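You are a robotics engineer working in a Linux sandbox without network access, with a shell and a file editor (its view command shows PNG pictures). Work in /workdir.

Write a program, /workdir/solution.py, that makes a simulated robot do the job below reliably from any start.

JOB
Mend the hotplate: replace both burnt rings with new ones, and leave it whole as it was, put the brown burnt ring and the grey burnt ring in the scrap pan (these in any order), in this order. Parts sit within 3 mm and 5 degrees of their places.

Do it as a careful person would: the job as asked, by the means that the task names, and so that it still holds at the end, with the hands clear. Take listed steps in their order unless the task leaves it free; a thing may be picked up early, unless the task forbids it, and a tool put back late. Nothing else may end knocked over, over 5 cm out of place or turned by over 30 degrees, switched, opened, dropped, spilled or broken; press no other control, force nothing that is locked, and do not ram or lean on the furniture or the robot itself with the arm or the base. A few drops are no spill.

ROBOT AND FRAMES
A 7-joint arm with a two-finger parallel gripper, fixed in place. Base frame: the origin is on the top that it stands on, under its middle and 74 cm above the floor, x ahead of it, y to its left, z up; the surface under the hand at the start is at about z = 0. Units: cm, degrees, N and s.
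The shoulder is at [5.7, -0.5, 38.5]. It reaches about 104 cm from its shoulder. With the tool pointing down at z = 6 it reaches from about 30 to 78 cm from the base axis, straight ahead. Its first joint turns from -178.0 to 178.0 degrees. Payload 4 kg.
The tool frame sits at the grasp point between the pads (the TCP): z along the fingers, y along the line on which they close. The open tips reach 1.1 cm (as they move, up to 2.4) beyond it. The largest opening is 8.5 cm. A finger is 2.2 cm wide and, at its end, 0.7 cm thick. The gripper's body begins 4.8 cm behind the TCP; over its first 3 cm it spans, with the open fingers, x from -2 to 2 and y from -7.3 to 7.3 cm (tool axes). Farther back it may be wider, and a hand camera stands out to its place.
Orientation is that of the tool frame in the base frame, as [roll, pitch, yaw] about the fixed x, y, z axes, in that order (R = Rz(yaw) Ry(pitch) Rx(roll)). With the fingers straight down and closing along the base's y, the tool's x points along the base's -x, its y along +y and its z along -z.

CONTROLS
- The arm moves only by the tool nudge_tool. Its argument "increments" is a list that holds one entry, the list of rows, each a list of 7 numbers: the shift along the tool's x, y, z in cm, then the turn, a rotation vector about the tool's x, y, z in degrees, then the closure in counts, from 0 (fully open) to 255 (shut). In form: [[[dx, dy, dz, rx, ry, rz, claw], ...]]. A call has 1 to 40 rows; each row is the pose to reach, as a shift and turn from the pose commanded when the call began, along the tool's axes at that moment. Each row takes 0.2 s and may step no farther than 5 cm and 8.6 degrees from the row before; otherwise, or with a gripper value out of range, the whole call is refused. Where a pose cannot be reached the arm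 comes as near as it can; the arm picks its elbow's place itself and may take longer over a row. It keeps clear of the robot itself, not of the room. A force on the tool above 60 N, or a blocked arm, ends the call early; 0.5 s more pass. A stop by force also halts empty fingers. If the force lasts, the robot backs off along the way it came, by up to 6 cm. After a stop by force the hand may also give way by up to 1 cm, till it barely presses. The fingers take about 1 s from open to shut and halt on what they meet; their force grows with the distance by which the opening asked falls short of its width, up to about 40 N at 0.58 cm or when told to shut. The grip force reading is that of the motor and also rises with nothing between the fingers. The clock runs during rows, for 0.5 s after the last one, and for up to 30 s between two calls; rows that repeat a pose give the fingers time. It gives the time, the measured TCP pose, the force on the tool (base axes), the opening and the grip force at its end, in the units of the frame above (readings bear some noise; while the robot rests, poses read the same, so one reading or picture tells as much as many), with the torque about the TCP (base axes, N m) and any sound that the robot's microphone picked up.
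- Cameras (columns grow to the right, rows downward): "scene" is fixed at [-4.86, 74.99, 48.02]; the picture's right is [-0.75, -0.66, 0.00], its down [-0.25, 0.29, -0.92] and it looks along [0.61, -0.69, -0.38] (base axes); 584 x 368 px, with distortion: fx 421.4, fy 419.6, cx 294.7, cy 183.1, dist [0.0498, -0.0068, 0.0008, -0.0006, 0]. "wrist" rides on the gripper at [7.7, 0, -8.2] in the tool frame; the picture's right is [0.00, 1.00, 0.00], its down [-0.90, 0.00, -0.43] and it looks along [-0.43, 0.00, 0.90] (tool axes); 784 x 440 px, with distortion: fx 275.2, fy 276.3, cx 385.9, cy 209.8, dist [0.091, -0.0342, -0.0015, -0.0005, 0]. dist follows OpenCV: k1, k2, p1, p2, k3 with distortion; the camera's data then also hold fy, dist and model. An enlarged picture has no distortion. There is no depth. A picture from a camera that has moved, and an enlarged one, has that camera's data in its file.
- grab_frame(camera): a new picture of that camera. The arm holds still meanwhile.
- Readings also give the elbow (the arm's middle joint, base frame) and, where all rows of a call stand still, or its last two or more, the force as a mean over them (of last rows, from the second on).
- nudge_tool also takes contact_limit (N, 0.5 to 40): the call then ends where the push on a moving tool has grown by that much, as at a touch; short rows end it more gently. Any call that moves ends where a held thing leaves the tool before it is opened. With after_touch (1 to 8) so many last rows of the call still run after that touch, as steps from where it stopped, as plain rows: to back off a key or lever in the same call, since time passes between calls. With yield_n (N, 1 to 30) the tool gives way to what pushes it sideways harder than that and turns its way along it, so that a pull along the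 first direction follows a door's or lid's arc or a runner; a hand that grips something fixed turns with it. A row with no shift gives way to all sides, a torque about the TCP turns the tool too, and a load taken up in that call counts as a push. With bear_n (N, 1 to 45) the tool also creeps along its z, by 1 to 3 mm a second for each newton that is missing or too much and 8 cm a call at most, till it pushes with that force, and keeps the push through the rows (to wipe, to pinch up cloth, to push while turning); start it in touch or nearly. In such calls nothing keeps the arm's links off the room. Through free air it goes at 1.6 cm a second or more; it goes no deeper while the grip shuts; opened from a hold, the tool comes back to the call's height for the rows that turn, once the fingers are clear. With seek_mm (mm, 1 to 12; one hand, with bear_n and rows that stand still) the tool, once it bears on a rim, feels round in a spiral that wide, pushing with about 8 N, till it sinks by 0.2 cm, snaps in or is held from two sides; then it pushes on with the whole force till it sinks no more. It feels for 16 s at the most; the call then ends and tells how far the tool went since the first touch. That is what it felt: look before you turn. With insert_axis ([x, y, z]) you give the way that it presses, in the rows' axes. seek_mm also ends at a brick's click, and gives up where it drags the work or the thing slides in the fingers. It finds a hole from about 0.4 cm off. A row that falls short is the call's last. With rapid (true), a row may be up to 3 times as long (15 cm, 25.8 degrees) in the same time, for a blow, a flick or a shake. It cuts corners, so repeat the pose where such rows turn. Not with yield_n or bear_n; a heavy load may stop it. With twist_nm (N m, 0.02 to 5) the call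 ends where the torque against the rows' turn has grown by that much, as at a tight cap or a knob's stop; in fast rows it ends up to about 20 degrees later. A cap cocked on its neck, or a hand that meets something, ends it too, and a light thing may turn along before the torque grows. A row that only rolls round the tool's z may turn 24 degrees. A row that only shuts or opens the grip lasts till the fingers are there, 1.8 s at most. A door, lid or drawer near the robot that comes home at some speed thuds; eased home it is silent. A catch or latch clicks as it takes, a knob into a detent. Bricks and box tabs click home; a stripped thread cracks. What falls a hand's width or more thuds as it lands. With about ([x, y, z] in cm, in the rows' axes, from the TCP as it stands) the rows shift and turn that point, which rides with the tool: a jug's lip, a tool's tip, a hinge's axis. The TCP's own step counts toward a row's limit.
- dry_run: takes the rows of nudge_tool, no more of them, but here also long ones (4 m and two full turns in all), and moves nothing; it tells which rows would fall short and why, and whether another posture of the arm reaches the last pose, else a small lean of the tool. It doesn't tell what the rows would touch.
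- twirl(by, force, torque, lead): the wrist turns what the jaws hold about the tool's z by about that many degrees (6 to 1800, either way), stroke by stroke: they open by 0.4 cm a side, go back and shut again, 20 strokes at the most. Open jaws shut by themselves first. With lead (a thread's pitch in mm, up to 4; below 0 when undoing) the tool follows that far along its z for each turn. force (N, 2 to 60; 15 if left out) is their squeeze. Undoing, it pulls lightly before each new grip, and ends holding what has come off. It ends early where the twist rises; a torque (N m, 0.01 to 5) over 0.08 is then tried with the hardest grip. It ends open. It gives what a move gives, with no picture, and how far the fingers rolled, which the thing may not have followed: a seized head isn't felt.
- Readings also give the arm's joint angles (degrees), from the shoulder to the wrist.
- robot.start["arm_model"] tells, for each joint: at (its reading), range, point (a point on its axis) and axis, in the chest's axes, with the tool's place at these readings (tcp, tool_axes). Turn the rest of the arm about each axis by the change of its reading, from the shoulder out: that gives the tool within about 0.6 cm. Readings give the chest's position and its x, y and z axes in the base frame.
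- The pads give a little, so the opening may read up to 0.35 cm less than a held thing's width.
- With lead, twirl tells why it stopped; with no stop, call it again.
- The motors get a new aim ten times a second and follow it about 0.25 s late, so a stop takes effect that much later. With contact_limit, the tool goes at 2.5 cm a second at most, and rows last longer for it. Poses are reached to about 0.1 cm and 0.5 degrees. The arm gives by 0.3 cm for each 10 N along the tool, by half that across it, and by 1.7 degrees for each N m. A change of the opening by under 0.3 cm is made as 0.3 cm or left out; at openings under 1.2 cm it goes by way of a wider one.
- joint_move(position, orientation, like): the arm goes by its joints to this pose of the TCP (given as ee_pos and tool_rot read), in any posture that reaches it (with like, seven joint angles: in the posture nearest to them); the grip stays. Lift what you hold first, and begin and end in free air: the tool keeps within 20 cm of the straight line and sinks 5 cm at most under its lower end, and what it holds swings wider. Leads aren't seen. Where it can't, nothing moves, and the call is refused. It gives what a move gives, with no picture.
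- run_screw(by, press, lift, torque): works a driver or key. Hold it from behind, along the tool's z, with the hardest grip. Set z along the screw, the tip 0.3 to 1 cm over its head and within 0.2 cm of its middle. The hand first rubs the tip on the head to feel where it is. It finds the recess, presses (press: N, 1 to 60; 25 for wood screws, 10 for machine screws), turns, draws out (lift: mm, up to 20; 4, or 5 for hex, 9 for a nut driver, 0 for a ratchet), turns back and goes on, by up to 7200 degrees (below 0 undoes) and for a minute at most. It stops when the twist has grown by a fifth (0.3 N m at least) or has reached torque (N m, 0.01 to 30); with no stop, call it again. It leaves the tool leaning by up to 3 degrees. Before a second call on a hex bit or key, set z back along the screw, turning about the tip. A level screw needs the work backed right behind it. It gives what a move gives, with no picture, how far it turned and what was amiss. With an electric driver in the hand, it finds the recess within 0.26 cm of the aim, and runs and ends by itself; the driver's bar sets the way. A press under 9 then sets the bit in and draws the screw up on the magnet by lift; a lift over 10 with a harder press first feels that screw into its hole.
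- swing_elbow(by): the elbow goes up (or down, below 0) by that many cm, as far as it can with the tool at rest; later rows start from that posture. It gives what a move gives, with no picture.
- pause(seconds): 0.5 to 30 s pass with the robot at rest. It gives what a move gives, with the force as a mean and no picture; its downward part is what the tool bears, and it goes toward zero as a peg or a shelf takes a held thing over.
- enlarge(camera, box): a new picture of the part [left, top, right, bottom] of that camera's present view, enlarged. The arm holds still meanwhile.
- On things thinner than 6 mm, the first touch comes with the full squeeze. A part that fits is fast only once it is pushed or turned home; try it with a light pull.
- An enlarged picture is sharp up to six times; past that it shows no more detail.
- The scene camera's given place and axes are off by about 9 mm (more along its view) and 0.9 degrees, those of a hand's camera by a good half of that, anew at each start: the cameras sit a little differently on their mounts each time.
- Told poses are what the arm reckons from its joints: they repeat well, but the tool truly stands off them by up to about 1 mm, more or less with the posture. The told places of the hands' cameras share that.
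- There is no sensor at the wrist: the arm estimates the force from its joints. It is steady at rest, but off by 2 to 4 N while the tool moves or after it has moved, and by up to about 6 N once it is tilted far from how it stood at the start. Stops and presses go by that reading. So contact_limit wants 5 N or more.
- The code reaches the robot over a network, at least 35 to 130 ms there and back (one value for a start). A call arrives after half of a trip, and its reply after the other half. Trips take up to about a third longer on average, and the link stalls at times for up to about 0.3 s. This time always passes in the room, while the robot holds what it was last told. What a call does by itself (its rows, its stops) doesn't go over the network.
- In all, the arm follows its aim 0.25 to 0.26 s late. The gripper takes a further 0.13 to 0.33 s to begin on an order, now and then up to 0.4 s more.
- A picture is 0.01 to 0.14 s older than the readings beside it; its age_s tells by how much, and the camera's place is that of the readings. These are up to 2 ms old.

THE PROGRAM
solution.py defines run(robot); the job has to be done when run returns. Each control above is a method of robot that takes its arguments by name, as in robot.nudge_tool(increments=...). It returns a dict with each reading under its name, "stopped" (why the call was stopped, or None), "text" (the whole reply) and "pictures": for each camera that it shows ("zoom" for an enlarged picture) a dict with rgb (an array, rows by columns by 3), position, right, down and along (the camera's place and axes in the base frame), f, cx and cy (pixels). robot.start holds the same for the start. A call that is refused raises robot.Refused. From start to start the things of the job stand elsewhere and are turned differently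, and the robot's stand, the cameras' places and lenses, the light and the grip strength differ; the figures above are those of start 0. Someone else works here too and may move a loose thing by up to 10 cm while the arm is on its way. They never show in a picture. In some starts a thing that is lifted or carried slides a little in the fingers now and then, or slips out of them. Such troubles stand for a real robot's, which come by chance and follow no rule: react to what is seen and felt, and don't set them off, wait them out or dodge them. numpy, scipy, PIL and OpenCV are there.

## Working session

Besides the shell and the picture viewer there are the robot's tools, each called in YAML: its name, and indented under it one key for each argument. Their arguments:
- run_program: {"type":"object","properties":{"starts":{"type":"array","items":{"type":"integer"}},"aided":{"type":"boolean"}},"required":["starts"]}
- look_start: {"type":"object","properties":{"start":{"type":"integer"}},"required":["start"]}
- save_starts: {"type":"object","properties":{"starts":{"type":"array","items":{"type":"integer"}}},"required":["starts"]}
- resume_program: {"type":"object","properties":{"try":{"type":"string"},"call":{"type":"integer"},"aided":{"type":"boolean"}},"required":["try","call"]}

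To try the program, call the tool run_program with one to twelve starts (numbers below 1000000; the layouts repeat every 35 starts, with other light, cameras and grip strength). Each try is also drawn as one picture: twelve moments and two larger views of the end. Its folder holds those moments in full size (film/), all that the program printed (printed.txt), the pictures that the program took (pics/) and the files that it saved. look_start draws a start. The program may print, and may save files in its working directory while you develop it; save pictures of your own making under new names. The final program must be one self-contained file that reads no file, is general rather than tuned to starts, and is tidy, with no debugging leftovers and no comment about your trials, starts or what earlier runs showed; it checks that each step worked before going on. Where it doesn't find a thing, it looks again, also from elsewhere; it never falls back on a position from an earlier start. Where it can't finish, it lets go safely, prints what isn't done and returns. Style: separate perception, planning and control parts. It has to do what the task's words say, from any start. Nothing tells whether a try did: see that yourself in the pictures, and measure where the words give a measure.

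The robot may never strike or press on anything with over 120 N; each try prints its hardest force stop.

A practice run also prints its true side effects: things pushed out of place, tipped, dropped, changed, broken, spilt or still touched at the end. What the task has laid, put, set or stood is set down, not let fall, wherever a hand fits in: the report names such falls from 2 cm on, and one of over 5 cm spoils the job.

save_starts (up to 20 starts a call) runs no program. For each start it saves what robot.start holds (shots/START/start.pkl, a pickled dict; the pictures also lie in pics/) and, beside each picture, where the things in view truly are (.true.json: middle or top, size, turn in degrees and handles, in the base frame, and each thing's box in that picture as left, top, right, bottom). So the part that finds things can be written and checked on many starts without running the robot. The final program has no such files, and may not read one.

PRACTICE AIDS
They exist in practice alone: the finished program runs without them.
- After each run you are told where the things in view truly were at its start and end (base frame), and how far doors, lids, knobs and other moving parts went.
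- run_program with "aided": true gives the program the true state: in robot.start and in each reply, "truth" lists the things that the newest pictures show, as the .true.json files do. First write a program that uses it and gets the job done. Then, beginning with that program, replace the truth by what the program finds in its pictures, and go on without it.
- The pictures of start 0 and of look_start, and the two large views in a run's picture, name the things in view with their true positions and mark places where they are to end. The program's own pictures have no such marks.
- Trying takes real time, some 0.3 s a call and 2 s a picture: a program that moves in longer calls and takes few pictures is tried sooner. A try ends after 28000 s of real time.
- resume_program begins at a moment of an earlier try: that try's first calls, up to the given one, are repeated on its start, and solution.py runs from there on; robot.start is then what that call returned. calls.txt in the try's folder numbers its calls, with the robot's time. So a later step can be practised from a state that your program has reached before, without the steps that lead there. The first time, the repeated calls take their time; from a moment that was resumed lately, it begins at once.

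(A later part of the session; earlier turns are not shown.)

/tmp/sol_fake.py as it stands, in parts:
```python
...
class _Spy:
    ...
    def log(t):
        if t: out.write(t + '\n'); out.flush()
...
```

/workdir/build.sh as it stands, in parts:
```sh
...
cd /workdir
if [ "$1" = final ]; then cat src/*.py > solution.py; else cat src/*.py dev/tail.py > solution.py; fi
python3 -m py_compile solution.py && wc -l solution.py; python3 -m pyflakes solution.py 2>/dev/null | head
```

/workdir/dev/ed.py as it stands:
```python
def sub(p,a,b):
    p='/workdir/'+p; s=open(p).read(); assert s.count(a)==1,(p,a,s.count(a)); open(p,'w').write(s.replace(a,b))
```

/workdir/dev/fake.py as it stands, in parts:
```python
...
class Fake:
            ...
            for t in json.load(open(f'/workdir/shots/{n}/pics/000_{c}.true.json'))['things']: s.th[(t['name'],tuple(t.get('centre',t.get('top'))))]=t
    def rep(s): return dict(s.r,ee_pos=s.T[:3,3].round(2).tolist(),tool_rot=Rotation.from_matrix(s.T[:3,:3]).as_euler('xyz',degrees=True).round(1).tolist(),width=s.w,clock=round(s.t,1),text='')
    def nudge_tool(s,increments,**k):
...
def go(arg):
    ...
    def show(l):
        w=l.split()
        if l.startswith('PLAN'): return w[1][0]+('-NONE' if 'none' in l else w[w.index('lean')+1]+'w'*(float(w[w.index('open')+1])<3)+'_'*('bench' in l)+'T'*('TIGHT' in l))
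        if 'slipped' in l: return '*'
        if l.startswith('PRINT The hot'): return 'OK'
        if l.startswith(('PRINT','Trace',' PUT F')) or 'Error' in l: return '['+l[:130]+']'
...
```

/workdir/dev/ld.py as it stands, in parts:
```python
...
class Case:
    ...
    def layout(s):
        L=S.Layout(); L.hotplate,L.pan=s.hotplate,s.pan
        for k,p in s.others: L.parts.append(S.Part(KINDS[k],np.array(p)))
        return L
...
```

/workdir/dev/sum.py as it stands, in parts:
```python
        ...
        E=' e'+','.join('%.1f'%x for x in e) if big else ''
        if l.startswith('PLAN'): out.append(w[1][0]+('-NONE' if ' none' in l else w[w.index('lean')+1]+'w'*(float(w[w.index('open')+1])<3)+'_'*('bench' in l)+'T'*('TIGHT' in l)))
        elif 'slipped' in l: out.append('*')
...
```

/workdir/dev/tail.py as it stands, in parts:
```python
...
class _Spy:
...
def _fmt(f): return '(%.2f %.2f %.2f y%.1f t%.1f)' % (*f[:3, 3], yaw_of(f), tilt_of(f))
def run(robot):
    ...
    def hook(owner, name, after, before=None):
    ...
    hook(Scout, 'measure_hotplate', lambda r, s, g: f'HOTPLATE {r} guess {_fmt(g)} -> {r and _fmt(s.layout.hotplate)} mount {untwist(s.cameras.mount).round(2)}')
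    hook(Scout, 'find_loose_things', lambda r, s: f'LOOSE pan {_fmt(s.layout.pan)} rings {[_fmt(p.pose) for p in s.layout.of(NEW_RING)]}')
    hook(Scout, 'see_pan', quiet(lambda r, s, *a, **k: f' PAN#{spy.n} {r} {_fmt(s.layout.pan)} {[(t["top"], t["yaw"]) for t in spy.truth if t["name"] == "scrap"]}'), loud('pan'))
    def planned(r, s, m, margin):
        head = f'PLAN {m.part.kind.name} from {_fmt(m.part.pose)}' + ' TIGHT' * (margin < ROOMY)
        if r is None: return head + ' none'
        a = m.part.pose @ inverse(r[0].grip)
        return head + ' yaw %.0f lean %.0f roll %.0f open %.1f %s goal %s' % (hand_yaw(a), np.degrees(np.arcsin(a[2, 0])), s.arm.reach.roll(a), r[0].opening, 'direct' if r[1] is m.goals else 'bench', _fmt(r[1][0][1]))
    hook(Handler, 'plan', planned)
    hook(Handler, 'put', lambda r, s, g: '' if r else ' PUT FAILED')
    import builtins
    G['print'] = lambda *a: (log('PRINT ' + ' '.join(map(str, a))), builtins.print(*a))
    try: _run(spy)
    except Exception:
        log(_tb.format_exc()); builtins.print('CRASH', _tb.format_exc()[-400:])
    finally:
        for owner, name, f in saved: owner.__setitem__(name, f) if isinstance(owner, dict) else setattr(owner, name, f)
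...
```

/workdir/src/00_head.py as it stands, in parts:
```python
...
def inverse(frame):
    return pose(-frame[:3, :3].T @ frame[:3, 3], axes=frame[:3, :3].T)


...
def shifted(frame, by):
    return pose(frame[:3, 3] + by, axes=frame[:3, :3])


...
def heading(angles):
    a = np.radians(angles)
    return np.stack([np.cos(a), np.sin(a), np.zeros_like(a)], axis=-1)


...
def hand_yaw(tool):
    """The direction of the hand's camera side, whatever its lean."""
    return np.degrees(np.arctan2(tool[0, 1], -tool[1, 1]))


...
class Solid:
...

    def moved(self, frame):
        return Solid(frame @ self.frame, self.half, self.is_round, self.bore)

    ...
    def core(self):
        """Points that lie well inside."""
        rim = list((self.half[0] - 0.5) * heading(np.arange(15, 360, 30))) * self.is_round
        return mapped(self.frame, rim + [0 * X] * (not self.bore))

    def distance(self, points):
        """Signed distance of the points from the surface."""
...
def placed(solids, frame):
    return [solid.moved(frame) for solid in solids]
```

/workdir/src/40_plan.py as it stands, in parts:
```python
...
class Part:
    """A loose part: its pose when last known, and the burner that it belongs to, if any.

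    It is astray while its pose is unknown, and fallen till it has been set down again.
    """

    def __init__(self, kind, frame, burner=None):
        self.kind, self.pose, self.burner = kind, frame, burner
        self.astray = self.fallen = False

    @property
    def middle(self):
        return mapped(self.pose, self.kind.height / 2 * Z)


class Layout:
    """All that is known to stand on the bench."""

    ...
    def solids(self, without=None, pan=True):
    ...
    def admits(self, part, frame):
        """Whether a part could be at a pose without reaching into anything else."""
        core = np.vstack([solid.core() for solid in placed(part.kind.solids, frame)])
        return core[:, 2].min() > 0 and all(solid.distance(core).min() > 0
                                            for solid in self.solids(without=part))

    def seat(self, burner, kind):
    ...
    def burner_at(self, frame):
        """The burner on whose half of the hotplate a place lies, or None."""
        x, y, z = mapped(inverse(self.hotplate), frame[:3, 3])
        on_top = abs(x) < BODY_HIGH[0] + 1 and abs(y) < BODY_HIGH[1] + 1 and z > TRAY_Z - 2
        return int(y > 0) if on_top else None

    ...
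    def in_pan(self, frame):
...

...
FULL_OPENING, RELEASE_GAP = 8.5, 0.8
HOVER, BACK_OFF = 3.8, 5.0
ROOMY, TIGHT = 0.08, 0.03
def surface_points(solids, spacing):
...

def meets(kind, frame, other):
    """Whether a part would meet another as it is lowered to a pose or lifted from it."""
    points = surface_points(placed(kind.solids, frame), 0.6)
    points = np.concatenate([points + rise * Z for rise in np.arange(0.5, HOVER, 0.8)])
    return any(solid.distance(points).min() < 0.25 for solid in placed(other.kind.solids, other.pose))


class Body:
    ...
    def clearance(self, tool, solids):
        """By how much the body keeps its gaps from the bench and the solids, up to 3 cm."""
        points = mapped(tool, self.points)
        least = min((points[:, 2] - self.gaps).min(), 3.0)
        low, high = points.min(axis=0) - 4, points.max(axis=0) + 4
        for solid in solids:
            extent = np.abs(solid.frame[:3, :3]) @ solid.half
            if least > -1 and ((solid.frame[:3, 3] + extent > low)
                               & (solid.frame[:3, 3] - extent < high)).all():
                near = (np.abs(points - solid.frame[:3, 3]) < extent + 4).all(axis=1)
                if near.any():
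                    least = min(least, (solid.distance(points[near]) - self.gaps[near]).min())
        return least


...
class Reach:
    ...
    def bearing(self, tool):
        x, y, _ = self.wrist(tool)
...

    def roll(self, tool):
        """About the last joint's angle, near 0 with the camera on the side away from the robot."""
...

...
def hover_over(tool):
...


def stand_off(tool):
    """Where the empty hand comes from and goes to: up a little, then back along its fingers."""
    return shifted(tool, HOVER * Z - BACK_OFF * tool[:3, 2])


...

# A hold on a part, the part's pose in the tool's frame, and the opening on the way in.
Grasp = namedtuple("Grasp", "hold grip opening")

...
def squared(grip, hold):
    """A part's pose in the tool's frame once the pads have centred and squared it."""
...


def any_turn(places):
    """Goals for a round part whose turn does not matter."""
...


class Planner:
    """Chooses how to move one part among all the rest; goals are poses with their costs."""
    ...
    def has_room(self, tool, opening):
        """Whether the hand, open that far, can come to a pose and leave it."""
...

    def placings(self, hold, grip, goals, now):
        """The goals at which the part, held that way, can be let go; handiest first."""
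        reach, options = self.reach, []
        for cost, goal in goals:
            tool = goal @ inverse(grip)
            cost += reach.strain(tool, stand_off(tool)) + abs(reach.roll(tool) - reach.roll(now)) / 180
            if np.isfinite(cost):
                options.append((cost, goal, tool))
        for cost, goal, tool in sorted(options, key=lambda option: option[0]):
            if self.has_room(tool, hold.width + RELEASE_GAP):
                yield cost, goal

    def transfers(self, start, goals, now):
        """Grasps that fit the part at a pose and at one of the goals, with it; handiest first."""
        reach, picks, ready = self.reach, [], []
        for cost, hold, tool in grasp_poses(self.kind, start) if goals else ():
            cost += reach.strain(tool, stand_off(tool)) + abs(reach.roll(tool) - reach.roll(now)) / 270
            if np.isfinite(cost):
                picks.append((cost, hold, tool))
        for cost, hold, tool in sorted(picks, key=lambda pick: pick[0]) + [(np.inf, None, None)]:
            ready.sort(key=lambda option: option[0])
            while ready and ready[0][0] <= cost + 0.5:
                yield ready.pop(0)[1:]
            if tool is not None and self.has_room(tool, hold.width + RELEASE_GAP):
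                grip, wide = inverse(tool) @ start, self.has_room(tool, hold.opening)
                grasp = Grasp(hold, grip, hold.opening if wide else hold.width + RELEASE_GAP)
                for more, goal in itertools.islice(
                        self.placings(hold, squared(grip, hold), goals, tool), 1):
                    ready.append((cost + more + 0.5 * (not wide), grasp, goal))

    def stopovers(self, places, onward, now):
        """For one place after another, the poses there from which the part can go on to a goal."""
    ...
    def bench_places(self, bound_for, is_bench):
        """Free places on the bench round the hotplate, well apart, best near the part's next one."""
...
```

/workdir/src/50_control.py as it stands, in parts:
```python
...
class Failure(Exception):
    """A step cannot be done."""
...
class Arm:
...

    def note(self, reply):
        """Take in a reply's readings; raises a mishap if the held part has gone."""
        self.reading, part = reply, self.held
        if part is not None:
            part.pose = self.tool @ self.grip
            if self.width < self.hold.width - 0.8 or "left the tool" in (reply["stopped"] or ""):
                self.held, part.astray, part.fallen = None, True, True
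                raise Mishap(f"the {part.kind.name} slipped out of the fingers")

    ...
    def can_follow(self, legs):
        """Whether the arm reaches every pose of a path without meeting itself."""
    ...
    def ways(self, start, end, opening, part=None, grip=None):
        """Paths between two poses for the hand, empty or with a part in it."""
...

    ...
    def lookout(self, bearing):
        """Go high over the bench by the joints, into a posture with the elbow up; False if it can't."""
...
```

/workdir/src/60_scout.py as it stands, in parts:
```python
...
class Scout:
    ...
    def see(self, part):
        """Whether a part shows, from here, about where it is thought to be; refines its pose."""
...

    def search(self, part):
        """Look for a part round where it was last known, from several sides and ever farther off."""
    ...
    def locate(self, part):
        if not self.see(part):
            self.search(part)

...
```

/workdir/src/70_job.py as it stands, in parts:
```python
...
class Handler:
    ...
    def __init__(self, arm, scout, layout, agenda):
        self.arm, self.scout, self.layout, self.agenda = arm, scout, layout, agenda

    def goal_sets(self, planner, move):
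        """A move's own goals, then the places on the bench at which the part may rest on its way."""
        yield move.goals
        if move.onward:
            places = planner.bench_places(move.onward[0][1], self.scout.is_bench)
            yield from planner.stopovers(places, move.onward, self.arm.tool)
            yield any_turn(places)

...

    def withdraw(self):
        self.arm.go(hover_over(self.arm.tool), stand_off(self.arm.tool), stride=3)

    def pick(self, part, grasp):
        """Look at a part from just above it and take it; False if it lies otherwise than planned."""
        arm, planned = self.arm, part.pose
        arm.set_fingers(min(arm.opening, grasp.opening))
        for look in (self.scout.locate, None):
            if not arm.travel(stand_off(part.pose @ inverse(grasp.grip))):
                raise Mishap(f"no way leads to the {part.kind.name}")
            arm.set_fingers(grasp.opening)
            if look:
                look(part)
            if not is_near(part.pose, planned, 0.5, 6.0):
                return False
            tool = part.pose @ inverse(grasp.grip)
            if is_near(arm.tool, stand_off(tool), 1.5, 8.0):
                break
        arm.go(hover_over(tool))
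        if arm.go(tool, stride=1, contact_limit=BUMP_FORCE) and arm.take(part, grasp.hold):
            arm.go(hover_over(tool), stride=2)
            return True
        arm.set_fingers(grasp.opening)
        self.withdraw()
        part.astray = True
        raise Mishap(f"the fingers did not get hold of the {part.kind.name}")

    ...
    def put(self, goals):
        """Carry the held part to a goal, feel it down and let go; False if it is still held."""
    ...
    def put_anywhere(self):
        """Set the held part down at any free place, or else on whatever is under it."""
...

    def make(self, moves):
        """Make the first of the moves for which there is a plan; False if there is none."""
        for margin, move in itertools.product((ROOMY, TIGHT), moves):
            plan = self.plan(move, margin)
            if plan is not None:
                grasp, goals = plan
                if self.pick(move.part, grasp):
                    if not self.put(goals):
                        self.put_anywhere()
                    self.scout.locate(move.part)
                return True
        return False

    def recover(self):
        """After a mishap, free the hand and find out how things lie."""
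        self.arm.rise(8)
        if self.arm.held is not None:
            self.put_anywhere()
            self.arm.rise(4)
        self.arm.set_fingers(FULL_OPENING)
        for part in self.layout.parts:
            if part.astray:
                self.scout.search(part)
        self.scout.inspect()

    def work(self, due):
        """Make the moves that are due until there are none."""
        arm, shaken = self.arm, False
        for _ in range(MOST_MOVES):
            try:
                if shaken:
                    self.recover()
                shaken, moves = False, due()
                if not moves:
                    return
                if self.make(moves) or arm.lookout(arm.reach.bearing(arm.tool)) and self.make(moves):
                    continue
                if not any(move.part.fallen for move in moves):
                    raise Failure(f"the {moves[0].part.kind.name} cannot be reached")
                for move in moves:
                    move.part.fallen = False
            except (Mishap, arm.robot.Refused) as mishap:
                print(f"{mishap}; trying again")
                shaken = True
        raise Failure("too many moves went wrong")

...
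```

```bash
cd /workdir && grep -B12 -A12 "GRIP#92 " runs/016_start15/log.txt | cut -c1-170; grep -B8 -A6 "GRIP#93 " runs/016_start17/log.txt | cut -c1-170;  grep -B8 -A6 "GRIP#98 " runs/016_start21/log.txt | cut -c1-170
```

```text
     fit (30.24 23.22 0.00 y-137.1 t0.0) s1.00 v1.00
 SEE#85 new ring True (30.24 23.22 0.00 y-137.1 t0.0) err(0.04 0.02 0.00 y0.9) true[30.2, 23.2, 0.8] t0
  #86 n5 t123 30.18 23.44 6.26 | 179.9 10.3 87.9 F 1 -1 2 w7.1 q 45 47 -7 120 28 24 11  
  #87 n8 t125 30.31 23.45 2.50 | -180.0 9.6 87.9 F -0 -1 2 w7.1 q 47 53 -4 120 30 18 9  
  #88 n1 t127 30.31 23.44 2.55 | -180.0 9.6 87.9 F -0 -1 2 w5.38 q 46 52 -4 120 30 18 9  
  #89 n5 t129 30.24 23.53 6.35 | -180.0 10.2 87.9 F -1 0 -2 w5.38 q 45 47 -7 120 28 24 11  
  #91 n26 t135 50.08 6.70 16.23 | 179.8 9.7 -45.1 F 2 -0 -0 w5.38 q 10 41 10 99 -18 49 -35  
     fit (50.47 6.40 13.20 y89.9 t3.4) s0.62 v0.98
     fit (49.50 7.11 14.06 y88.9 t15.7) s0.70 v0.97
     fit (49.78 6.71 13.65 y88.4 t18.2) s0.63 v0.90
     fit (50.39 6.31 14.02 y83.2 t37.9) s0.99 v1.00
     fit (49.46 7.43 13.81 y82.7 t39.0) s0.61 v0.86
 GRIP#92 new ring change [-0.82  0.05 -0.37  0.   38.03 -0.  ] err(0.05 -0.14 0.15 y-12.8) true[50.0, 6.8, 14.5] t38
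 PUT FAILED
 PUT FAILED
  #93 n29 t138 50.18 6.73 12.48 | 179.8 9.8 -45.0 F -0 1 2 w5.38 q 9 45 8 100 -19 44 -33 STOP row 10: touch; the  {'stopped in row 10': "the force on the tool changed by 
  #94 n1 t139 50.12 6.75 12.42 | 179.8 9.8 -45.0 F 1 0 0 w6.04 q 9 45 8 100 -19 44 -33  
  #95 n9 t141 50.72 6.20 21.23 | 179.8 9.7 -45.0 F 1 0 2 w6.04 q 10 36 11 95 -16 57 -36  
   TRUE#96 new flame ring [50.0, 6.9, 10.7] y179.0 t0
     fit (50.61 6.30 9.65 y83.9 t36.8) s0.64 v0.73
 SEE#96 new ring False (50.49 6.34 10.26 y83.4 t37.8) err(0.15 -0.21 0.20 y-5.6) true[50.0, 6.9, 10.7] t0
 SEARCH new ring from (50.49 6.34 10.26 y83.4 t37.8)
  #98 n10 t144 47.58 7.12 26.15 | -179.8 -15.1 -15.3 F 0 -1 0 w6.04 q 25 18 13 118 6 31 -33  
  #101 n14 t148 48.43 4.17 26.20 | 179.7 -15.1 45.3 F 2 2 1 w6.04 q -16 21 -18 114 -7 35 51  
 FOUND#102 new ring (50.00 6.93 9.90 y89.6 t0.0) err(0.00 0.03 0.00 y0.6) true[50.0, 6.9, 10.7] t0 [8.0s]
  #89 n5 t130 45.35 2.10 6.47 | -179.9 10.2 41.8 F -1 -0 -2 w5.4 q 26 52 28 109 -29 35 61  
  #91 n24 t136 51.55 -19.34 14.42 | -179.8 10.4 -92.8 F 1 1 2 w5.4 q 2 56 55 93 -57 69 -21  
  #92 n6 t137 47.21 -23.52 16.29 | 179.8 10.2 -120.1 F 0 0 0 w5.4 q -1 54 61 100 -61 69 -35  
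     fit (48.13 -23.33 13.88 y44.9 t2.3) s0.52 v0.85
     fit (47.45 -22.92 14.31 y44.4 t15.8) s0.66 v0.92
     fit (47.43 -23.46 13.68 y44.1 t18.8) s0.59 v0.92
     fit (47.21 -23.46 13.72 y41.1 t39.0) s0.99 v1.00
     fit (47.44 -22.86 14.14 y40.3 t40.9) s0.52 v0.87
 GRIP#93 new ring change [-1.510e+00  2.000e-02 -3.400e-01 -0.000e+00  3.901e+01 -0.000e+00] err(0.16 0.37 -0.16 y-5.9) true[47.3, -23.4, 14.5] t34
 PUT FAILED
 PUT FAILED
  #94 n29 t141 47.31 -23.63 12.45 | 179.9 10.2 -120.0 F -1 2 3 w5.4 q -3 57 57 101 -64 65 -33 STOP row 10: touch; the  {'stopped in row 10': "the force on the tool change
  #95 n1 t142 47.30 -23.53 12.44 | 179.9 10.2 -120.0 F -0 -0 2 w6.05 q -3 57 57 101 -64 65 -33  
  #96 n9 t144 46.78 -24.31 21.20 | 179.9 10.2 -120.0 F -1 1 -1 w6.05 q -1 49 63 98 -55 73 -38  
   TRUE#97 new flame ring [47.4, -23.3, 10.7] y135.0 t0
  #94 n5 t131 40.92 28.54 6.45 | 179.8 19.8 99.7 F -0 2 -3 w5.4 q 31 61 -31 92 51 59 11  
  #96 n25 t137 60.13 19.04 14.27 | 179.8 20.3 -38.4 F -0 -1 -3 w5.4 q 2 63 -23 59 5 73 -55  
  #97 n8 t139 60.31 11.53 16.27 | -179.9 20.0 -74.9 F 1 -0 -2 w5.4 q -8 52 -18 78 -7 56 -74  
     fit (60.42 11.16 13.46 y90.0 t3.3) s0.43 v0.99
     fit (60.63 11.77 14.41 y89.1 t19.1) s0.68 v0.90
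     fit (59.39 12.36 13.80 y88.6 t24.9) s0.55 v0.80
     fit (60.54 11.03 14.01 y86.2 t37.6) s0.76 v1.00
     fit (60.03 12.99 14.34 y83.9 t46.1) s0.49 v0.73
 GRIP#98 new ring change [-0.67 -0.09 -0.32 -0.   37.42 -0.  ] err(0.21 -0.39 0.24 y-5.8) true[60.2, 11.9, 14.4] t39
 PUT FAILED
 PUT FAILED
  #99 n29 t142 60.30 11.55 13.35 | -180.0 20.0 -74.8 F -0 -0 -2 w5.4 q -8 55 -17 78 -7 52 -73 STOP row 8: touch; the c {'stopped in row 8': "the force on the tool changed
  #100 n1 t143 60.31 11.56 13.38 | -179.9 20.0 -74.8 F 0 0 -1 w6.04 q -8 55 -17 78 -7 52 -73  
  #101 n9 t146 60.72 9.88 21.94 | -179.9 19.9 -74.8 F 1 -1 -1 w6.04 q -9 48 -17 74 -8 64 -74  
   TRUE#102 new flame ring [60.1, 11.9, 10.7] y179.0 t0
```

```bash
cd /workdir && grep -E "^  #27[0-9] " runs/016_start15/log.txt | cut -c1-200; grep -E "^  #(28[0-9]|55[0-9]|56[0-9]) " runs/016_start15/log.txt | cut -c1-210 | sed -n '1,3p;11,22p'; grep "dry short" runs/016_start15/log.txt | sed -E 's/.*\(row [0-9]+: ([^;]*);.*/\1/' | sort | uniq -c; grep "dry short" runs/016_start15/log.txt | sed -E 's/.*; ([^;]*)\)".*/\1/' | cut -c1-60| sort | uniq -c | sort -rn | head -5
```

```text
  #270 n28 t370 65.22 23.63 6.20 | -179.8 -10.0 135.0 F 2 1 -0 w5.38 q 174 -89 100 54 73 83 89  
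  #272 n1 t371 65.20 23.83 6.31 | 179.7 -10.0 135.1 F 2 1 -1 w5.38 q 174 -89 100 55 73 82 89  
  #273 n9 t374 65.20 23.89 2.49 | 179.9 -10.0 135.0 F 0 1 4 w5.38 q 174 -92 101 53 74 80 90  
  #274 n1 t376 65.20 23.88 2.48 | 179.9 -10.0 135.1 F 1 1 2 w6.04 q 174 -92 101 53 74 80 90  
  #275 n9 t378 65.85 23.24 11.08 | 179.8 -10.0 135.1 F 0 -1 0 w6.04 q 174 -85 98 52 71 86 90  
  #277 dry short: 'would fall short: row 7, 8, 9, 10, 11, 12, 13, 14, 15, 16, 17, 18, 19, 20, 21, 22, 23, 24, 25, 26, 27 (row 7: joint 1 at its end (1 is at the shoulder); short by 0.7 cm and 1.0 degr
  #278 dry short: 'would fall short: row 9, 10, 11, 12, 13, 14, 15, 16, 17, 18, 19, 20, 21, 22, 23, 24, 25, 26, 27, 28, 29, 30 (row 9: joint 1 at its end (1 is at the shoulder); short by 1.1 cm and 1.
  #279 dry short: 'would fall short: row 7, 8, 9, 10, 11, 12, 13, 14, 15, 16, 17, 18, 19, 20, 21, 22, 23, 24, 25, 26, 27 (row 7: joint 1 at its end (1 is at the shoulder); short by 3.0 cm and 4.0 degr
  #280 dry short: 'would fall short: row 9, 10, 11, 12, 13, 14, 15, 16, 17, 18, 19, 20, 21, 22, 23, 24, 25, 26, 27, 28, 29, 30, 31, 32, 33, 34 (row 9: joint 1 at its end (1 is at the shoulder); short by 1.0 cm 
  #281 dry short: 'would fall short: row 9, 10, 11, 12, 13, 14, 15, 16, 17, 18, 19, 20, 21, 22, 23, 24, 25, 26, 27, 28, 29, 30 (row 9: joint 1 at its end (1 is at the shoulder); short by 1.0 cm and 1.0 degrees;
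  #282 dry short: 'would fall short: row 7, 8, 9, 10, 11, 12, 13, 14, 15, 16, 17, 18, 19, 20, 21, 22, 23, 24, 25, 26, 27, 28, 29, 30, 31, 32, 33 (row 7: joint 1 at its end (1 is at the shoulder); short by 1.7 c
  #550 n1 t492 77.37 23.46 2.40 | -179.9 -30.1 74.6 F 2 2 2 w6.08 q 167 -97 98 45 65 59 51  
  #551 n9 t494 76.74 20.96 10.57 | 180.0 -30.1 74.6 F 2 1 2 w6.08 q 163 -90 97 51 64 63 47  
  #553 dry short: 'would fall short: row 4, 5, 6, 7, 8, 9, 10, 11, 12, 13, 14, 15, 16, 17, 18, 19, 20, 21, 22, 23, 24, 25, 26, 27, 28, 29, 30, 31 (row 4: joint 1 at its end (1 is at the shoulder); short by 0.4 
  #554 dry short: 'would fall short: row 4, 5, 6, 7, 8, 9, 10, 11, 12, 13, 14, 15, 16, 17, 18, 19, 20, 21, 22, 23, 24, 25, 26, 27, 28, 29, 30, 31 (row 4: joint 1 at its end (1 is at the shoulder); short by 0.4 
  #555 dry short: 'would fall short: row 4, 5, 6, 7, 8, 9, 10, 11, 12, 13, 14, 15, 16, 17, 18, 19, 20, 21, 22, 23 (row 4: joint 1 at its end (1 is at the shoulder); short by 0.4 cm and 8.0 degrees; another post
  #556 dry short: 'would fall short: row 4, 5, 6, 7, 8, 9, 10, 11, 12, 13, 14, 15, 16, 17, 18, 19, 20, 21, 22, 23, 24, 25, 26, 27, 28, 29, 30, 31, 32, 33, 34, 35, 36 (row 4: joint 1 at its end (1 is at the shou
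  #557 dry short: 'would fall short: row 4, 5, 6, 7, 8, 9, 10, 11, 12, 13, 14, 15, 16, 17, 18, 19, 20, 21, 22, 23, 24, 25, 26, 27, 28, 29, 30, 31, 32, 33, 34, 35, 36 (row 4: joint 1 at its end (1 is at the shou
  #558 dry short: 'would fall short: row 4, 5, 6, 7, 8, 9, 10, 11, 12, 13, 14, 15, 16, 17, 18, 19, 20, 21, 22, 23, 24, 25, 26, 27, 28, 34, 35, 36 (row 4: joint 1 at its end (1 is at the shoulder); short by 0.3 
  #559 dry short: 'would fall short: row 3, 4, 5, 6, 7, 8, 9, 10, 11, 12, 13, 14, 15, 16, 17, 18, 19, 20, 21, 22, 23, 24, 25, 26, 27, 28, 29, 30, 31, 34 (row 3: joint 1 at its end (1 is at the shoulder); short 
  #560 dry short: 'would fall short: row 3, 4, 5, 6, 7, 8, 9, 10, 11, 12, 13, 14, 15, 16, 17, 18, 19, 20, 21, 22, 23, 24, 25, 26, 27, 28, 29, 30, 31, 34 (row 3: joint 1 at its end (1 is at the shoulder); short 
  #561 dry short: 'would fall short: row 3, 4, 5, 6, 7, 8, 9, 10, 11, 12, 13, 14, 15, 16, 17, 18, 19, 20, 21, 22, 23, 24, 25, 26, 34 (row 3: joint 1 at its end (1 is at the shoulder); short by 0.3 cm and 4.0 de
  #562 dry short: 'would fall short: row 4, 5, 6, 7, 8, 9, 10, 11, 12, 13, 14, 15, 16, 17, 18, 19, 20, 21, 22, 23, 24, 25, 26, 27, 28, 29, 30, 31, 32, 33, 34, 35 (row 4: joint 1 at its end (1 is at the shoulder
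   9836 joint 1 at its end (1 is at the shoulder)
     22 joint 1, 7 at its end (1 is at the shoulder)
      1   #9999 dry short: 'would fall short: row 6, 7, 8, 9, 10, 11
      1   #9998 dry short: 'would fall short: row 2, 3, 4, 5, 6, 7, 
      1   #9997 dry short: 'would fall short: row 2, 3, 4, 5, 6, 7, 
      1   #9996 dry short: 'would fall short: row 2, 3, 4, 5, 6, 7, 
      1   #9995 dry short: 'would fall short: row 5, 6, 7, 8, 9, 10,
```

```bash
cd /workdir && grep -E "^  #" runs/016_start15/log.txt | grep -v "dry short" | awk -F'#' '{split($2,a," "); if (a[1]>=186 && a[1]<=270) print}' | cut -c1-110; cat > dev/q.py <<'E'
import sys,glob,re,numpy as np
for pat in sys.argv[1:]:
  for d in sorted(glob.glob(f'/workdir/runs/{pat}*')):
    Q=np.array([list(map(float,m.group(1).split())) for m in re.finditer(r' q((?: -?\d+){7})',open(d+'/log.txt').read())])
    print(d[-11:],' '.join('%d..%d'%(a,b) for a,b in zip(Q.min(0),Q.max(0))), open(d+'/log.txt').read().count('dry short'))
E
python3 dev/q.py 014 015 016
```

```text
  #187 n14 t277 48.15 6.01 34.47 | 180.0 -14.8 30.2 F 2 1 1 w8.5 q 138 -15 128 110 8 47 18  
  #190 n7 t293 47.19 5.44 23.40 | -179.9 -14.8 30.3 F 1 2 2 w8.5 q 148 -25 139 122 22 27 8  
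  #193 n13 t296 49.98 3.65 23.53 | 179.9 -14.8 89.9 F 1 1 2 w8.5 q 133 -46 117 104 32 53 63  
  #196 n10 t300 29.96 3.82 23.39 | 179.9 -15.1 89.8 F 2 2 1 w8.5 q 107 -30 99 139 26 36 63  
  #199 n14 t303 32.85 5.41 23.43 | 179.6 -14.9 150.3 F 0 -0 1 w8.5 q 128 -48 97 124 39 64 97  
  #202 n1 t305 32.85 5.40 23.43 | 179.7 -14.9 150.2 F 0 0 1 w5.54 q 128 -48 97 124 39 64 97  
  #204 n16 t309 50.04 7.82 25.53 | -178.3 1.9 80.2 F 0 -0 1 w5.54 q 155 -39 127 98 35 63 40  
  #206 n5 t310 49.88 7.76 20.69 | -178.1 2.0 80.2 F -0 -0 1 w5.54 q 157 -43 130 102 39 57 37  
  #207 n8 t313 49.97 7.76 16.85 | -178.1 2.0 80.2 F 0 -1 1 w5.54 q 159 -46 134 103 43 52 34  
  #208 n1 t314 49.96 7.74 16.86 | -178.1 2.0 80.2 F -0 -1 1 w3.16 q 159 -46 134 104 43 52 34  
  #209 n5 t316 49.97 7.71 20.65 | -178.1 1.9 80.2 F -0 -0 -5 w3.16 q 157 -43 130 102 40 57 36  
  #211 n5 t317 49.96 7.05 20.28 | -179.8 -0.1 89.8 F 1 -0 -4 w3.16 q 153 -43 128 104 42 54 45  
  #213 n1 t318 50.03 6.99 20.34 | 179.9 0.3 90.3 F 1 0 -4 w3.16 q 153 -43 128 105 43 54 45  
  #214 n9 t321 50.04 7.01 16.54 | 180.0 0.1 89.8 F 1 -0 -2 w3.16 q 156 -47 131 106 46 49 42 STOP row 9: touch;
  #215 n1 t323 50.04 7.01 16.54 | 179.7 -0.3 89.8 F 1 -1 1 w3.94 q 155 -47 131 107 46 49 42  
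  #216 n9 t325 49.97 7.05 25.37 | 179.7 -0.3 89.7 F 1 1 0 w3.94 q 150 -39 123 102 38 60 48  
  #224 n10 t329 30.30 7.94 21.97 | 179.9 10.5 75.1 F -1 -0 2 w3.94 q 163 -24 127 132 36 47 13  
  #225 n1 t331 30.31 7.94 21.97 | 179.9 10.5 75.1 F -1 -0 1 w7.45 q 162 -24 127 132 36 47 13  
  #227 n5 t332 30.00 7.37 17.09 | -179.8 9.8 75.2 F 0 -1 1 w7.45 q 165 -33 130 136 51 42 -2  
  #228 n8 t334 30.05 7.26 13.26 | -179.9 9.8 75.2 F 0 -1 1 w7.45 q 167 -42 132 138 66 41 -16  
  #229 n1 t336 30.12 7.18 13.33 | 179.9 9.9 74.8 F -0 -1 1 w5.81 q 167 -41 132 138 66 41 -16  
  #230 n5 t338 30.06 7.35 17.10 | 179.9 9.9 74.8 F 0 -1 -1 w5.81 q 162 -36 123 136 55 46 -7  
  #232 n6 t340 26.17 12.03 14.73 | -179.8 9.8 90.1 F 1 -0 -2 w5.81 q 175 -43 120 141 66 48 -20  
  #234 n1 t341 26.18 12.18 14.72 | 179.8 10.1 90.0 F 1 -0 0 w5.81 q 176 -44 120 141 67 49 -21  
  #235 n9 t344 26.19 12.16 10.92 | -179.9 9.9 89.4 F 0 0 2 w5.81 q 175 -58 116 142 80 57 -34 STOP row 9: touch
  #236 n1 t345 26.17 12.16 10.92 | 180.0 10.0 89.4 F 0 0 1 w6.59 q 175 -58 116 142 80 57 -34  
  #237 n9 t347 26.18 13.02 19.69 | 180.0 10.0 89.4 F -0 -1 1 w6.59 q 166 -46 100 137 57 64 -18  
  #262 n12 t355 30.82 6.28 21.11 | 179.8 -10.5 135.1 F 1 0 1 w6.59 q 130 -68 78 133 58 77 52  
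  #263 n1 t357 30.78 6.25 21.11 | 179.8 -10.5 135.1 F 1 -0 1 w6.98 q 130 -68 78 133 58 77 52  
  #265 n5 t358 30.16 6.89 16.19 | -179.5 -9.5 135.0 F 1 0 2 w6.98 q 135 -72 87 137 68 72 46  
  #266 n8 t360 30.22 6.84 12.40 | -180.0 -10.0 135.1 F -0 1 1 w6.98 q 135 -77 93 139 76 71 44  
  #267 n1 t362 30.21 6.86 12.41 | 179.6 -10.0 135.1 F -0 0 2 w5.38 q 135 -77 93 139 77 70 44  
  #268 n5 t364 30.19 6.82 16.23 | -179.9 -10.0 135.0 F 0 2 -1 w5.38 q 134 -72 87 137 68 72 47  
  #270 n28 t370 65.22 23.63 6.20 | -179.8 -10.0 135.0 F 2 1 -0 w5.38 q 174 -89 100 54 73 83 89  
/014_start0 -32..58 -10..81 -64..22 35..136 -14..32 2..96 -77..154 0
/014_start3 -40..73 -10..84 -82..30 31..137 -1..88 -5..87 -107..110 0
014_start30 -48..52 -10..79 -66..13 38..140 -12..94 1..91 -99..137 54
015_start10 -40..60 -10..83 -80..48 38..140 -39..56 15..88 -151..114 0
015_start12 -47..63 -10..81 -96..17 38..136 -14..41 -6..89 -75..123 0
015_start13 -47..31 -10..89 -12..68 35..136 -47..27 -8..93 -146..95 0
/015_start4 -63..84 -10..81 -68..76 38..139 -61..55 0..94 -83..153 51
/015_start5 -47..126 -46..84 -96..74 37..137 -3..62 -10..105 -89..136 0
/015_start6 -35..75 -10..82 -64..25 35..137 -11..110 2..96 -101..138 0
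/015_start7 -48..62 -10..80 -95..29 36..136 -12..106 -6..95 -107..152 0
/015_start9 -38..83 -10..81 -66..43 38..142 -93..61 -7..89 -79..147 0
/016_start1 -50..77 -10..82 -68..2 38..138 -4..61 6..97 -100..156 21
016_start11 -59..64 -10..82 -83..-8 31..137 -6..86 22..92 -99..139 3
016_start14 -9..109 -10..83 -105..15 29..134 -2..85 -13..86 -112..143 10
016_start15 -22..176 -101..67 -58..146 36..144 -19..125 16..97 -92..147 9858
016_start16 -113..18 -10..89 -36..53 24..136 -27..20 -6..85 -124..132 0
016_start17 -41..42 -10..78 -46..75 39..138 -90..13 8..87 -38..160 0
016_start18 -57..61 -10..83 -85..-2 36..138 -6..70 18..91 -100..118 0
016_start19 -78..35 -10..81 -19..68 36..140 -77..12 -13..92 -120..147 0
/016_start2 -64..62 -10..79 -47..43 28..139 -44..97 4..86 -51..144 0
016_start20 -109..121 -40..78 -31..76 40..138 -42..39 -6..100 -75..145 0
016_start21 -46..62 -10..80 -96..30 17..135 -13..59 -5..91 -142..64 0
/016_start8 -29..71 -10..82 -58..50 36..134 -27..54 -5..91 -68..140 0
```

```bash
cd /workdir && python3 - <<'E'
import sys; sys.path.insert(0,'dev')
from ed import sub
sub('src/00_head.py','''    def moved(self, frame):
''','''    @functools.cached_property
    def bounds(self):
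        """The lowest and the highest corner of an upright box round it."""
        extent = np.abs(self.frame[:3, :3]) @ self.half
        return self.frame[:3, 3] - extent, self.frame[:3, 3] + extent

    def moved(self, frame):
''')
sub('src/40_plan.py','''            extent = np.abs(solid.frame[:3, :3]) @ solid.half
            if least > -1 and ((solid.frame[:3, 3] + extent > low)
                               & (solid.frame[:3, 3] - extent < high)).all():
                near = (np.abs(points - solid.frame[:3, 3]) < extent + 4).all(axis=1)
''','''            bottom, top = solid.bounds
            if least > -1 and ((top > low) & (bottom < high)).all():
                near = ((points > bottom - 4) & (points < top + 4)).all(axis=1)
''')
sub('src/40_plan.py','''def meets(kind, frame, other):
    """Whether a part would meet another as it is lowered to a pose or lifted from it."""
    points = surface_points(placed(kind.solids, frame), 0.6)
    points = np.concatenate([points + rise * Z for rise in np.arange(0.5, HOVER, 0.8)])
    return any(solid.distance(points).min() < 0.25 for solid in placed(other.kind.solids, other.pose))
''','''def shaft(kind, frame):
    """Points that a part passes as it is lowered to a pose or lifted from it."""
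    points = surface_points(placed(kind.solids, frame), 0.5)
    return np.concatenate([points + rise * Z for rise in np.arange(0.5, HOVER, 0.8)])


def least_gap(points, solids):
    return min((solid.distance(points).min() for solid in solids), default=np.inf)


def meets(kind, frame, other):
    return least_gap(shaft(kind, frame), placed(other.kind.solids, other.pose)) < 0.25
''')
sub('src/40_plan.py','''        return core[:, 2].min() > 0 and all(solid.distance(core).min() > 0
                                            for solid in self.solids(without=part))
''','''        return core[:, 2].min() > 0 and least_gap(core, self.solids(without=part)) > 0
''')
sub('src/40_plan.py','''def stand_off(tool):''','''def lift_off(tool, sidestep):
    """The poses by which a part is lifted: out from under any overhang, then up."""
    return [shifted(tool, sidestep + 0.5 * Z), hover_over(shifted(tool, sidestep))]


def stand_off(tool):''')
sub('src/40_plan.py','''# A hold on a part, the part's pose in the tool's frame, and the opening on the way in.
Grasp = namedtuple("Grasp", "hold grip opening")''','''# A hold on a part, the part's pose in the tool's frame, the opening on the way in, and the level
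# shift on the way out.
Grasp = namedtuple("Grasp", "hold grip opening sidestep")''')
sub('src/40_plan.py','''    def placings(self, hold, grip, goals, now):''','''    def sidestep(self, frame):
        """The least level shift that takes the part out from under a knob or other overhang."""
        points = shaft(self.kind, frame)
        above = [solid for solid in self.solids if solid.bounds[0][2] > frame[2, 3] + self.kind.height]
        if least_gap(points, above) < 0.5:
            for length, angle in itertools.product((0.5, 1, 1.5, 2, 3), range(0, 360, 30)):
                shift = length * heading(angle)
                if least_gap(points + shift, above) > 0.6 and least_gap(points + shift, self.solids) > 0.3:
                    return shift
        return np.zeros(3)

    def placings(self, hold, grip, goals, now):''')
sub('src/40_plan.py','''        reach, picks, ready = self.reach, [], []
''','''        reach, picks, ready, sidestep = self.reach, [], [], self.sidestep(start)
''')
sub('src/40_plan.py','''            if tool is not None and self.has_room(tool, hold.width + RELEASE_GAP):
                grip, wide = inverse(tool) @ start, self.has_room(tool, hold.opening)
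                grasp = Grasp(hold, grip, hold.opening if wide else hold.width + RELEASE_GAP)
''','''            if tool is not None and all(self.has_room(at, hold.width + RELEASE_GAP)
                                        for at in (tool, shifted(tool, sidestep))):
                grip, wide = inverse(tool) @ start, self.has_room(tool, hold.opening)
                grasp = Grasp(hold, grip, hold.opening if wide else hold.width + RELEASE_GAP, sidestep)
''')
sub('src/50_control.py','''    def note(self, reply):''','''    @property
    def is_twisted(self):
        """Whether the arm has worked its way into a posture in which its joints soon run out."""
        first, _, third = self.reading["joint angles"][:3]
        return abs(first - self.reach.bearing(self.tool)) > 90 or abs(third) > 110

    def note(self, reply):''')
sub('src/60_scout.py','''        if not self.see(part):
            self.search(part)''','''        if part.astray or not self.see(part):
            self.search(part)''')
s=open('src/70_job.py').read()
a=s.index('    def goal_sets'); b=s.index('    def withdraw')
s=s[:a]+'''    def goal_sets(self, moves, margins):
        """Planners with goals, best first: the moves' own, then stops on the bench on the way there."""
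        stranded = []
        for margin in margins:
            planners = [(Planner(self.layout, self.arm.reach, move.part, margin), move) for move in moves]
            yield from ((planner, move.goals) for planner, move in planners)
            for planner, move in planners:
                if move.onward:
                    places = planner.bench_places(move.onward[0][1], self.scout.is_bench)
                    stranded.append((planner, any_turn(places)))
                    for goals in planner.stopovers(places, move.onward, self.arm.tool):
                        yield planner, goals
        yield from stranded

    def plan(self, planner, goals):
        """The handiest grasp with which the arm can bring a part to one of the goals, or None."""
        arm, part = self.arm, planner.part
        for grasp, goal in itertools.islice(planner.transfers(part.pose, goals, arm.tool), 20):
            grip = squared(grasp.grip, grasp.hold)
            pick, place = part.pose @ inverse(grasp.grip), goal @ inverse(grip)
            lifted = lift_off(pick, grasp.sidestep)[-1]
            there = next(arm.ways(arm.tool, stand_off(pick), min(arm.opening, grasp.opening)), None)
            across = arm.ways(lifted, hover_over(place), grasp.hold.width, part, grip)
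            if there and any(arm.can_follow([*there, [pick], [lifted], *legs, [place], [stand_off(place)]])
                             for legs in itertools.islice(across, 3)):
                return grasp
        return None

'''+s[b:]
a=s.index('    def make'); b=s.index('    def recover')
s=s[:a]+'''    def make(self, moves, margins):
        """Make one of the moves, or a part of it; False if there is no plan for any."""
        for planner, goals in self.goal_sets(moves, margins):
            grasp = self.plan(planner, goals)
            if grasp is not None:
                self.moved.append(planner.part)
                if self.pick(planner.part, grasp):
                    if not self.put(goals):
                        self.put_anywhere()
                    self.scout.locate(planner.part)
                return True
        return False

    def advance(self, moves):
        """Make a move; where the arm is twisted or gets nowhere, from a new posture and with less room."""
        arm = self.arm
        is_stuck = any(self.moved[-3:].count(move.part) == 3 for move in moves)
        if not is_stuck and not arm.is_twisted and self.make(moves, (ROOMY, TIGHT)):
            return
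        arm.lookout(arm.reach.bearing(arm.tool))
        if self.make(moves, (TIGHT,) if is_stuck else (ROOMY, TIGHT)):
            return
        if not any(move.part.fallen for move in moves):
            raise Failure(f"the {moves[0].part.kind.name} cannot be reached")
        for move in moves:
            move.part.fallen = False

'''+s[b:]
open('src/70_job.py','w').write(s)
sub('src/70_job.py','''                if self.make(moves) or arm.lookout(arm.reach.bearing(arm.tool)) and self.make(moves):
                    continue
                if not any(move.part.fallen for move in moves):
                    raise Failure(f"the {moves[0].part.kind.name} cannot be reached")
                for move in moves:
                    move.part.fallen = False
            except (Mishap, arm.robot.Refused) as mishap:''','''                self.advance(moves)
            except (Mishap, self.arm.robot.Refused) as mishap:''')
sub('src/70_job.py',"        arm, shaken = self.arm, False\n","        shaken = False\n")
sub('src/70_job.py',"            arm.go(hover_over(tool), stride=2)\n            return True\n        arm.set_fingers","            arm.go(*lift_off(tool, grasp.sidestep), stride=2)\n            return True\n        arm.set_fingers")
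sub('src/70_job.py',"self.layout, self.agenda = arm, scout, layout, agenda\n","self.layout, self.agenda = arm, scout, layout, agenda\n        self.moved = []\n")
s=open('dev/tail.py').read()
a=s.index('    def planned'); b=s.index("    hook(Handler, 'plan'")
s=s[:a]+'''    def planned(r, s, pl, goals):
        if not goals: return ''
        p = pl.part; head = f'PLAN {p.kind.name} from {_fmt(p.pose)}' + ' TIGHT' * (pl.margin < ROOMY)
        bench = s.layout.burner_at(goals[0][1]) is None and not s.layout.in_pan(goals[0][1])
        if r is None: return '' if bench else head + ' none'
        a = p.pose @ inverse(r.grip)
        return head + ' yaw %.0f lean %.0f roll %.0f open %.1f %s goal %s' % (hand_yaw(a), np.degrees(np.arcsin(a[2, 0])), s.arm.reach.roll(a), r.opening, 'bench' if bench else 'direct', _fmt(goals[0][1])) + f' side {r.sidestep.round(1)}' * bool(r.sidestep.any())
    hook(Arm, 'lookout', lambda r, s, b: f'LOOKOUT {b:.0f} {r}')
'''+s[b:]
open('dev/tail.py','w').write(s)
sub('dev/sum.py',"+'T'*('TIGHT' in l)))","+'T'*('TIGHT' in l)+'S'*(' side ' in l)))\n        elif l.startswith('LOOKOUT') and out: out.append('L'+'F'*('False' in l))")
sub('dev/fake.py',"+'T'*('TIGHT' in l))","+'T'*('TIGHT' in l)+'S'*(' side ' in l))")
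sub('dev/fake.py',"return dict(s.r,ee_pos","return dict(s.r,**{'joint angles':[s.reach.bearing(s.T),40,0,90,0,0,0]},ee_pos")
E
./build.sh; python3 dev/fake.py 15 17 21 30 4 19 16
```

```text
2148 solution.py
15 cpu 20 t 303 g0 c0 b0_ n-10S c0 g0 g0 c-20 b-10_ n-NONE n-30_ n-10 c-20 g0 b10 b0 OK
17 cpu 9 t 296 g0 c0 b0_ n-10S c0 g0 g0 c0 b20_ n-10 c0 g0 b10 b20 OK
21 cpu 8 t 294 g0 c0 b10_ n-20S c0 g0 g0 c0 b10_ n0 c0 g0 b10 b20 OK
30 cpu 9 t 309 g0 c0 b10_ n-NONE n-10 c0 g0 g0 c0 b-10_ n-NONE n-20w_ n-10 c0 g0 b20 b10 OK
4 cpu 9 t 321 g0 c0 b10_ n-10S c0 g0 g0 c-10 b0_ n-NONE n20w_ n-10 c-10 g0 b10 b0 OK
19 cpu 8 t 290 g0 c0 b0_ n10 c0 g0 g0 c0 b-10_ n30 c0 g0 b0 b-10 OK
16 cpu 14 t 311 g0 c0 b-10_ n10 c0 g0 g0 c0 b-10_ n-NONE n45_ n10 c0 g0 b-10 b-10 OK
```

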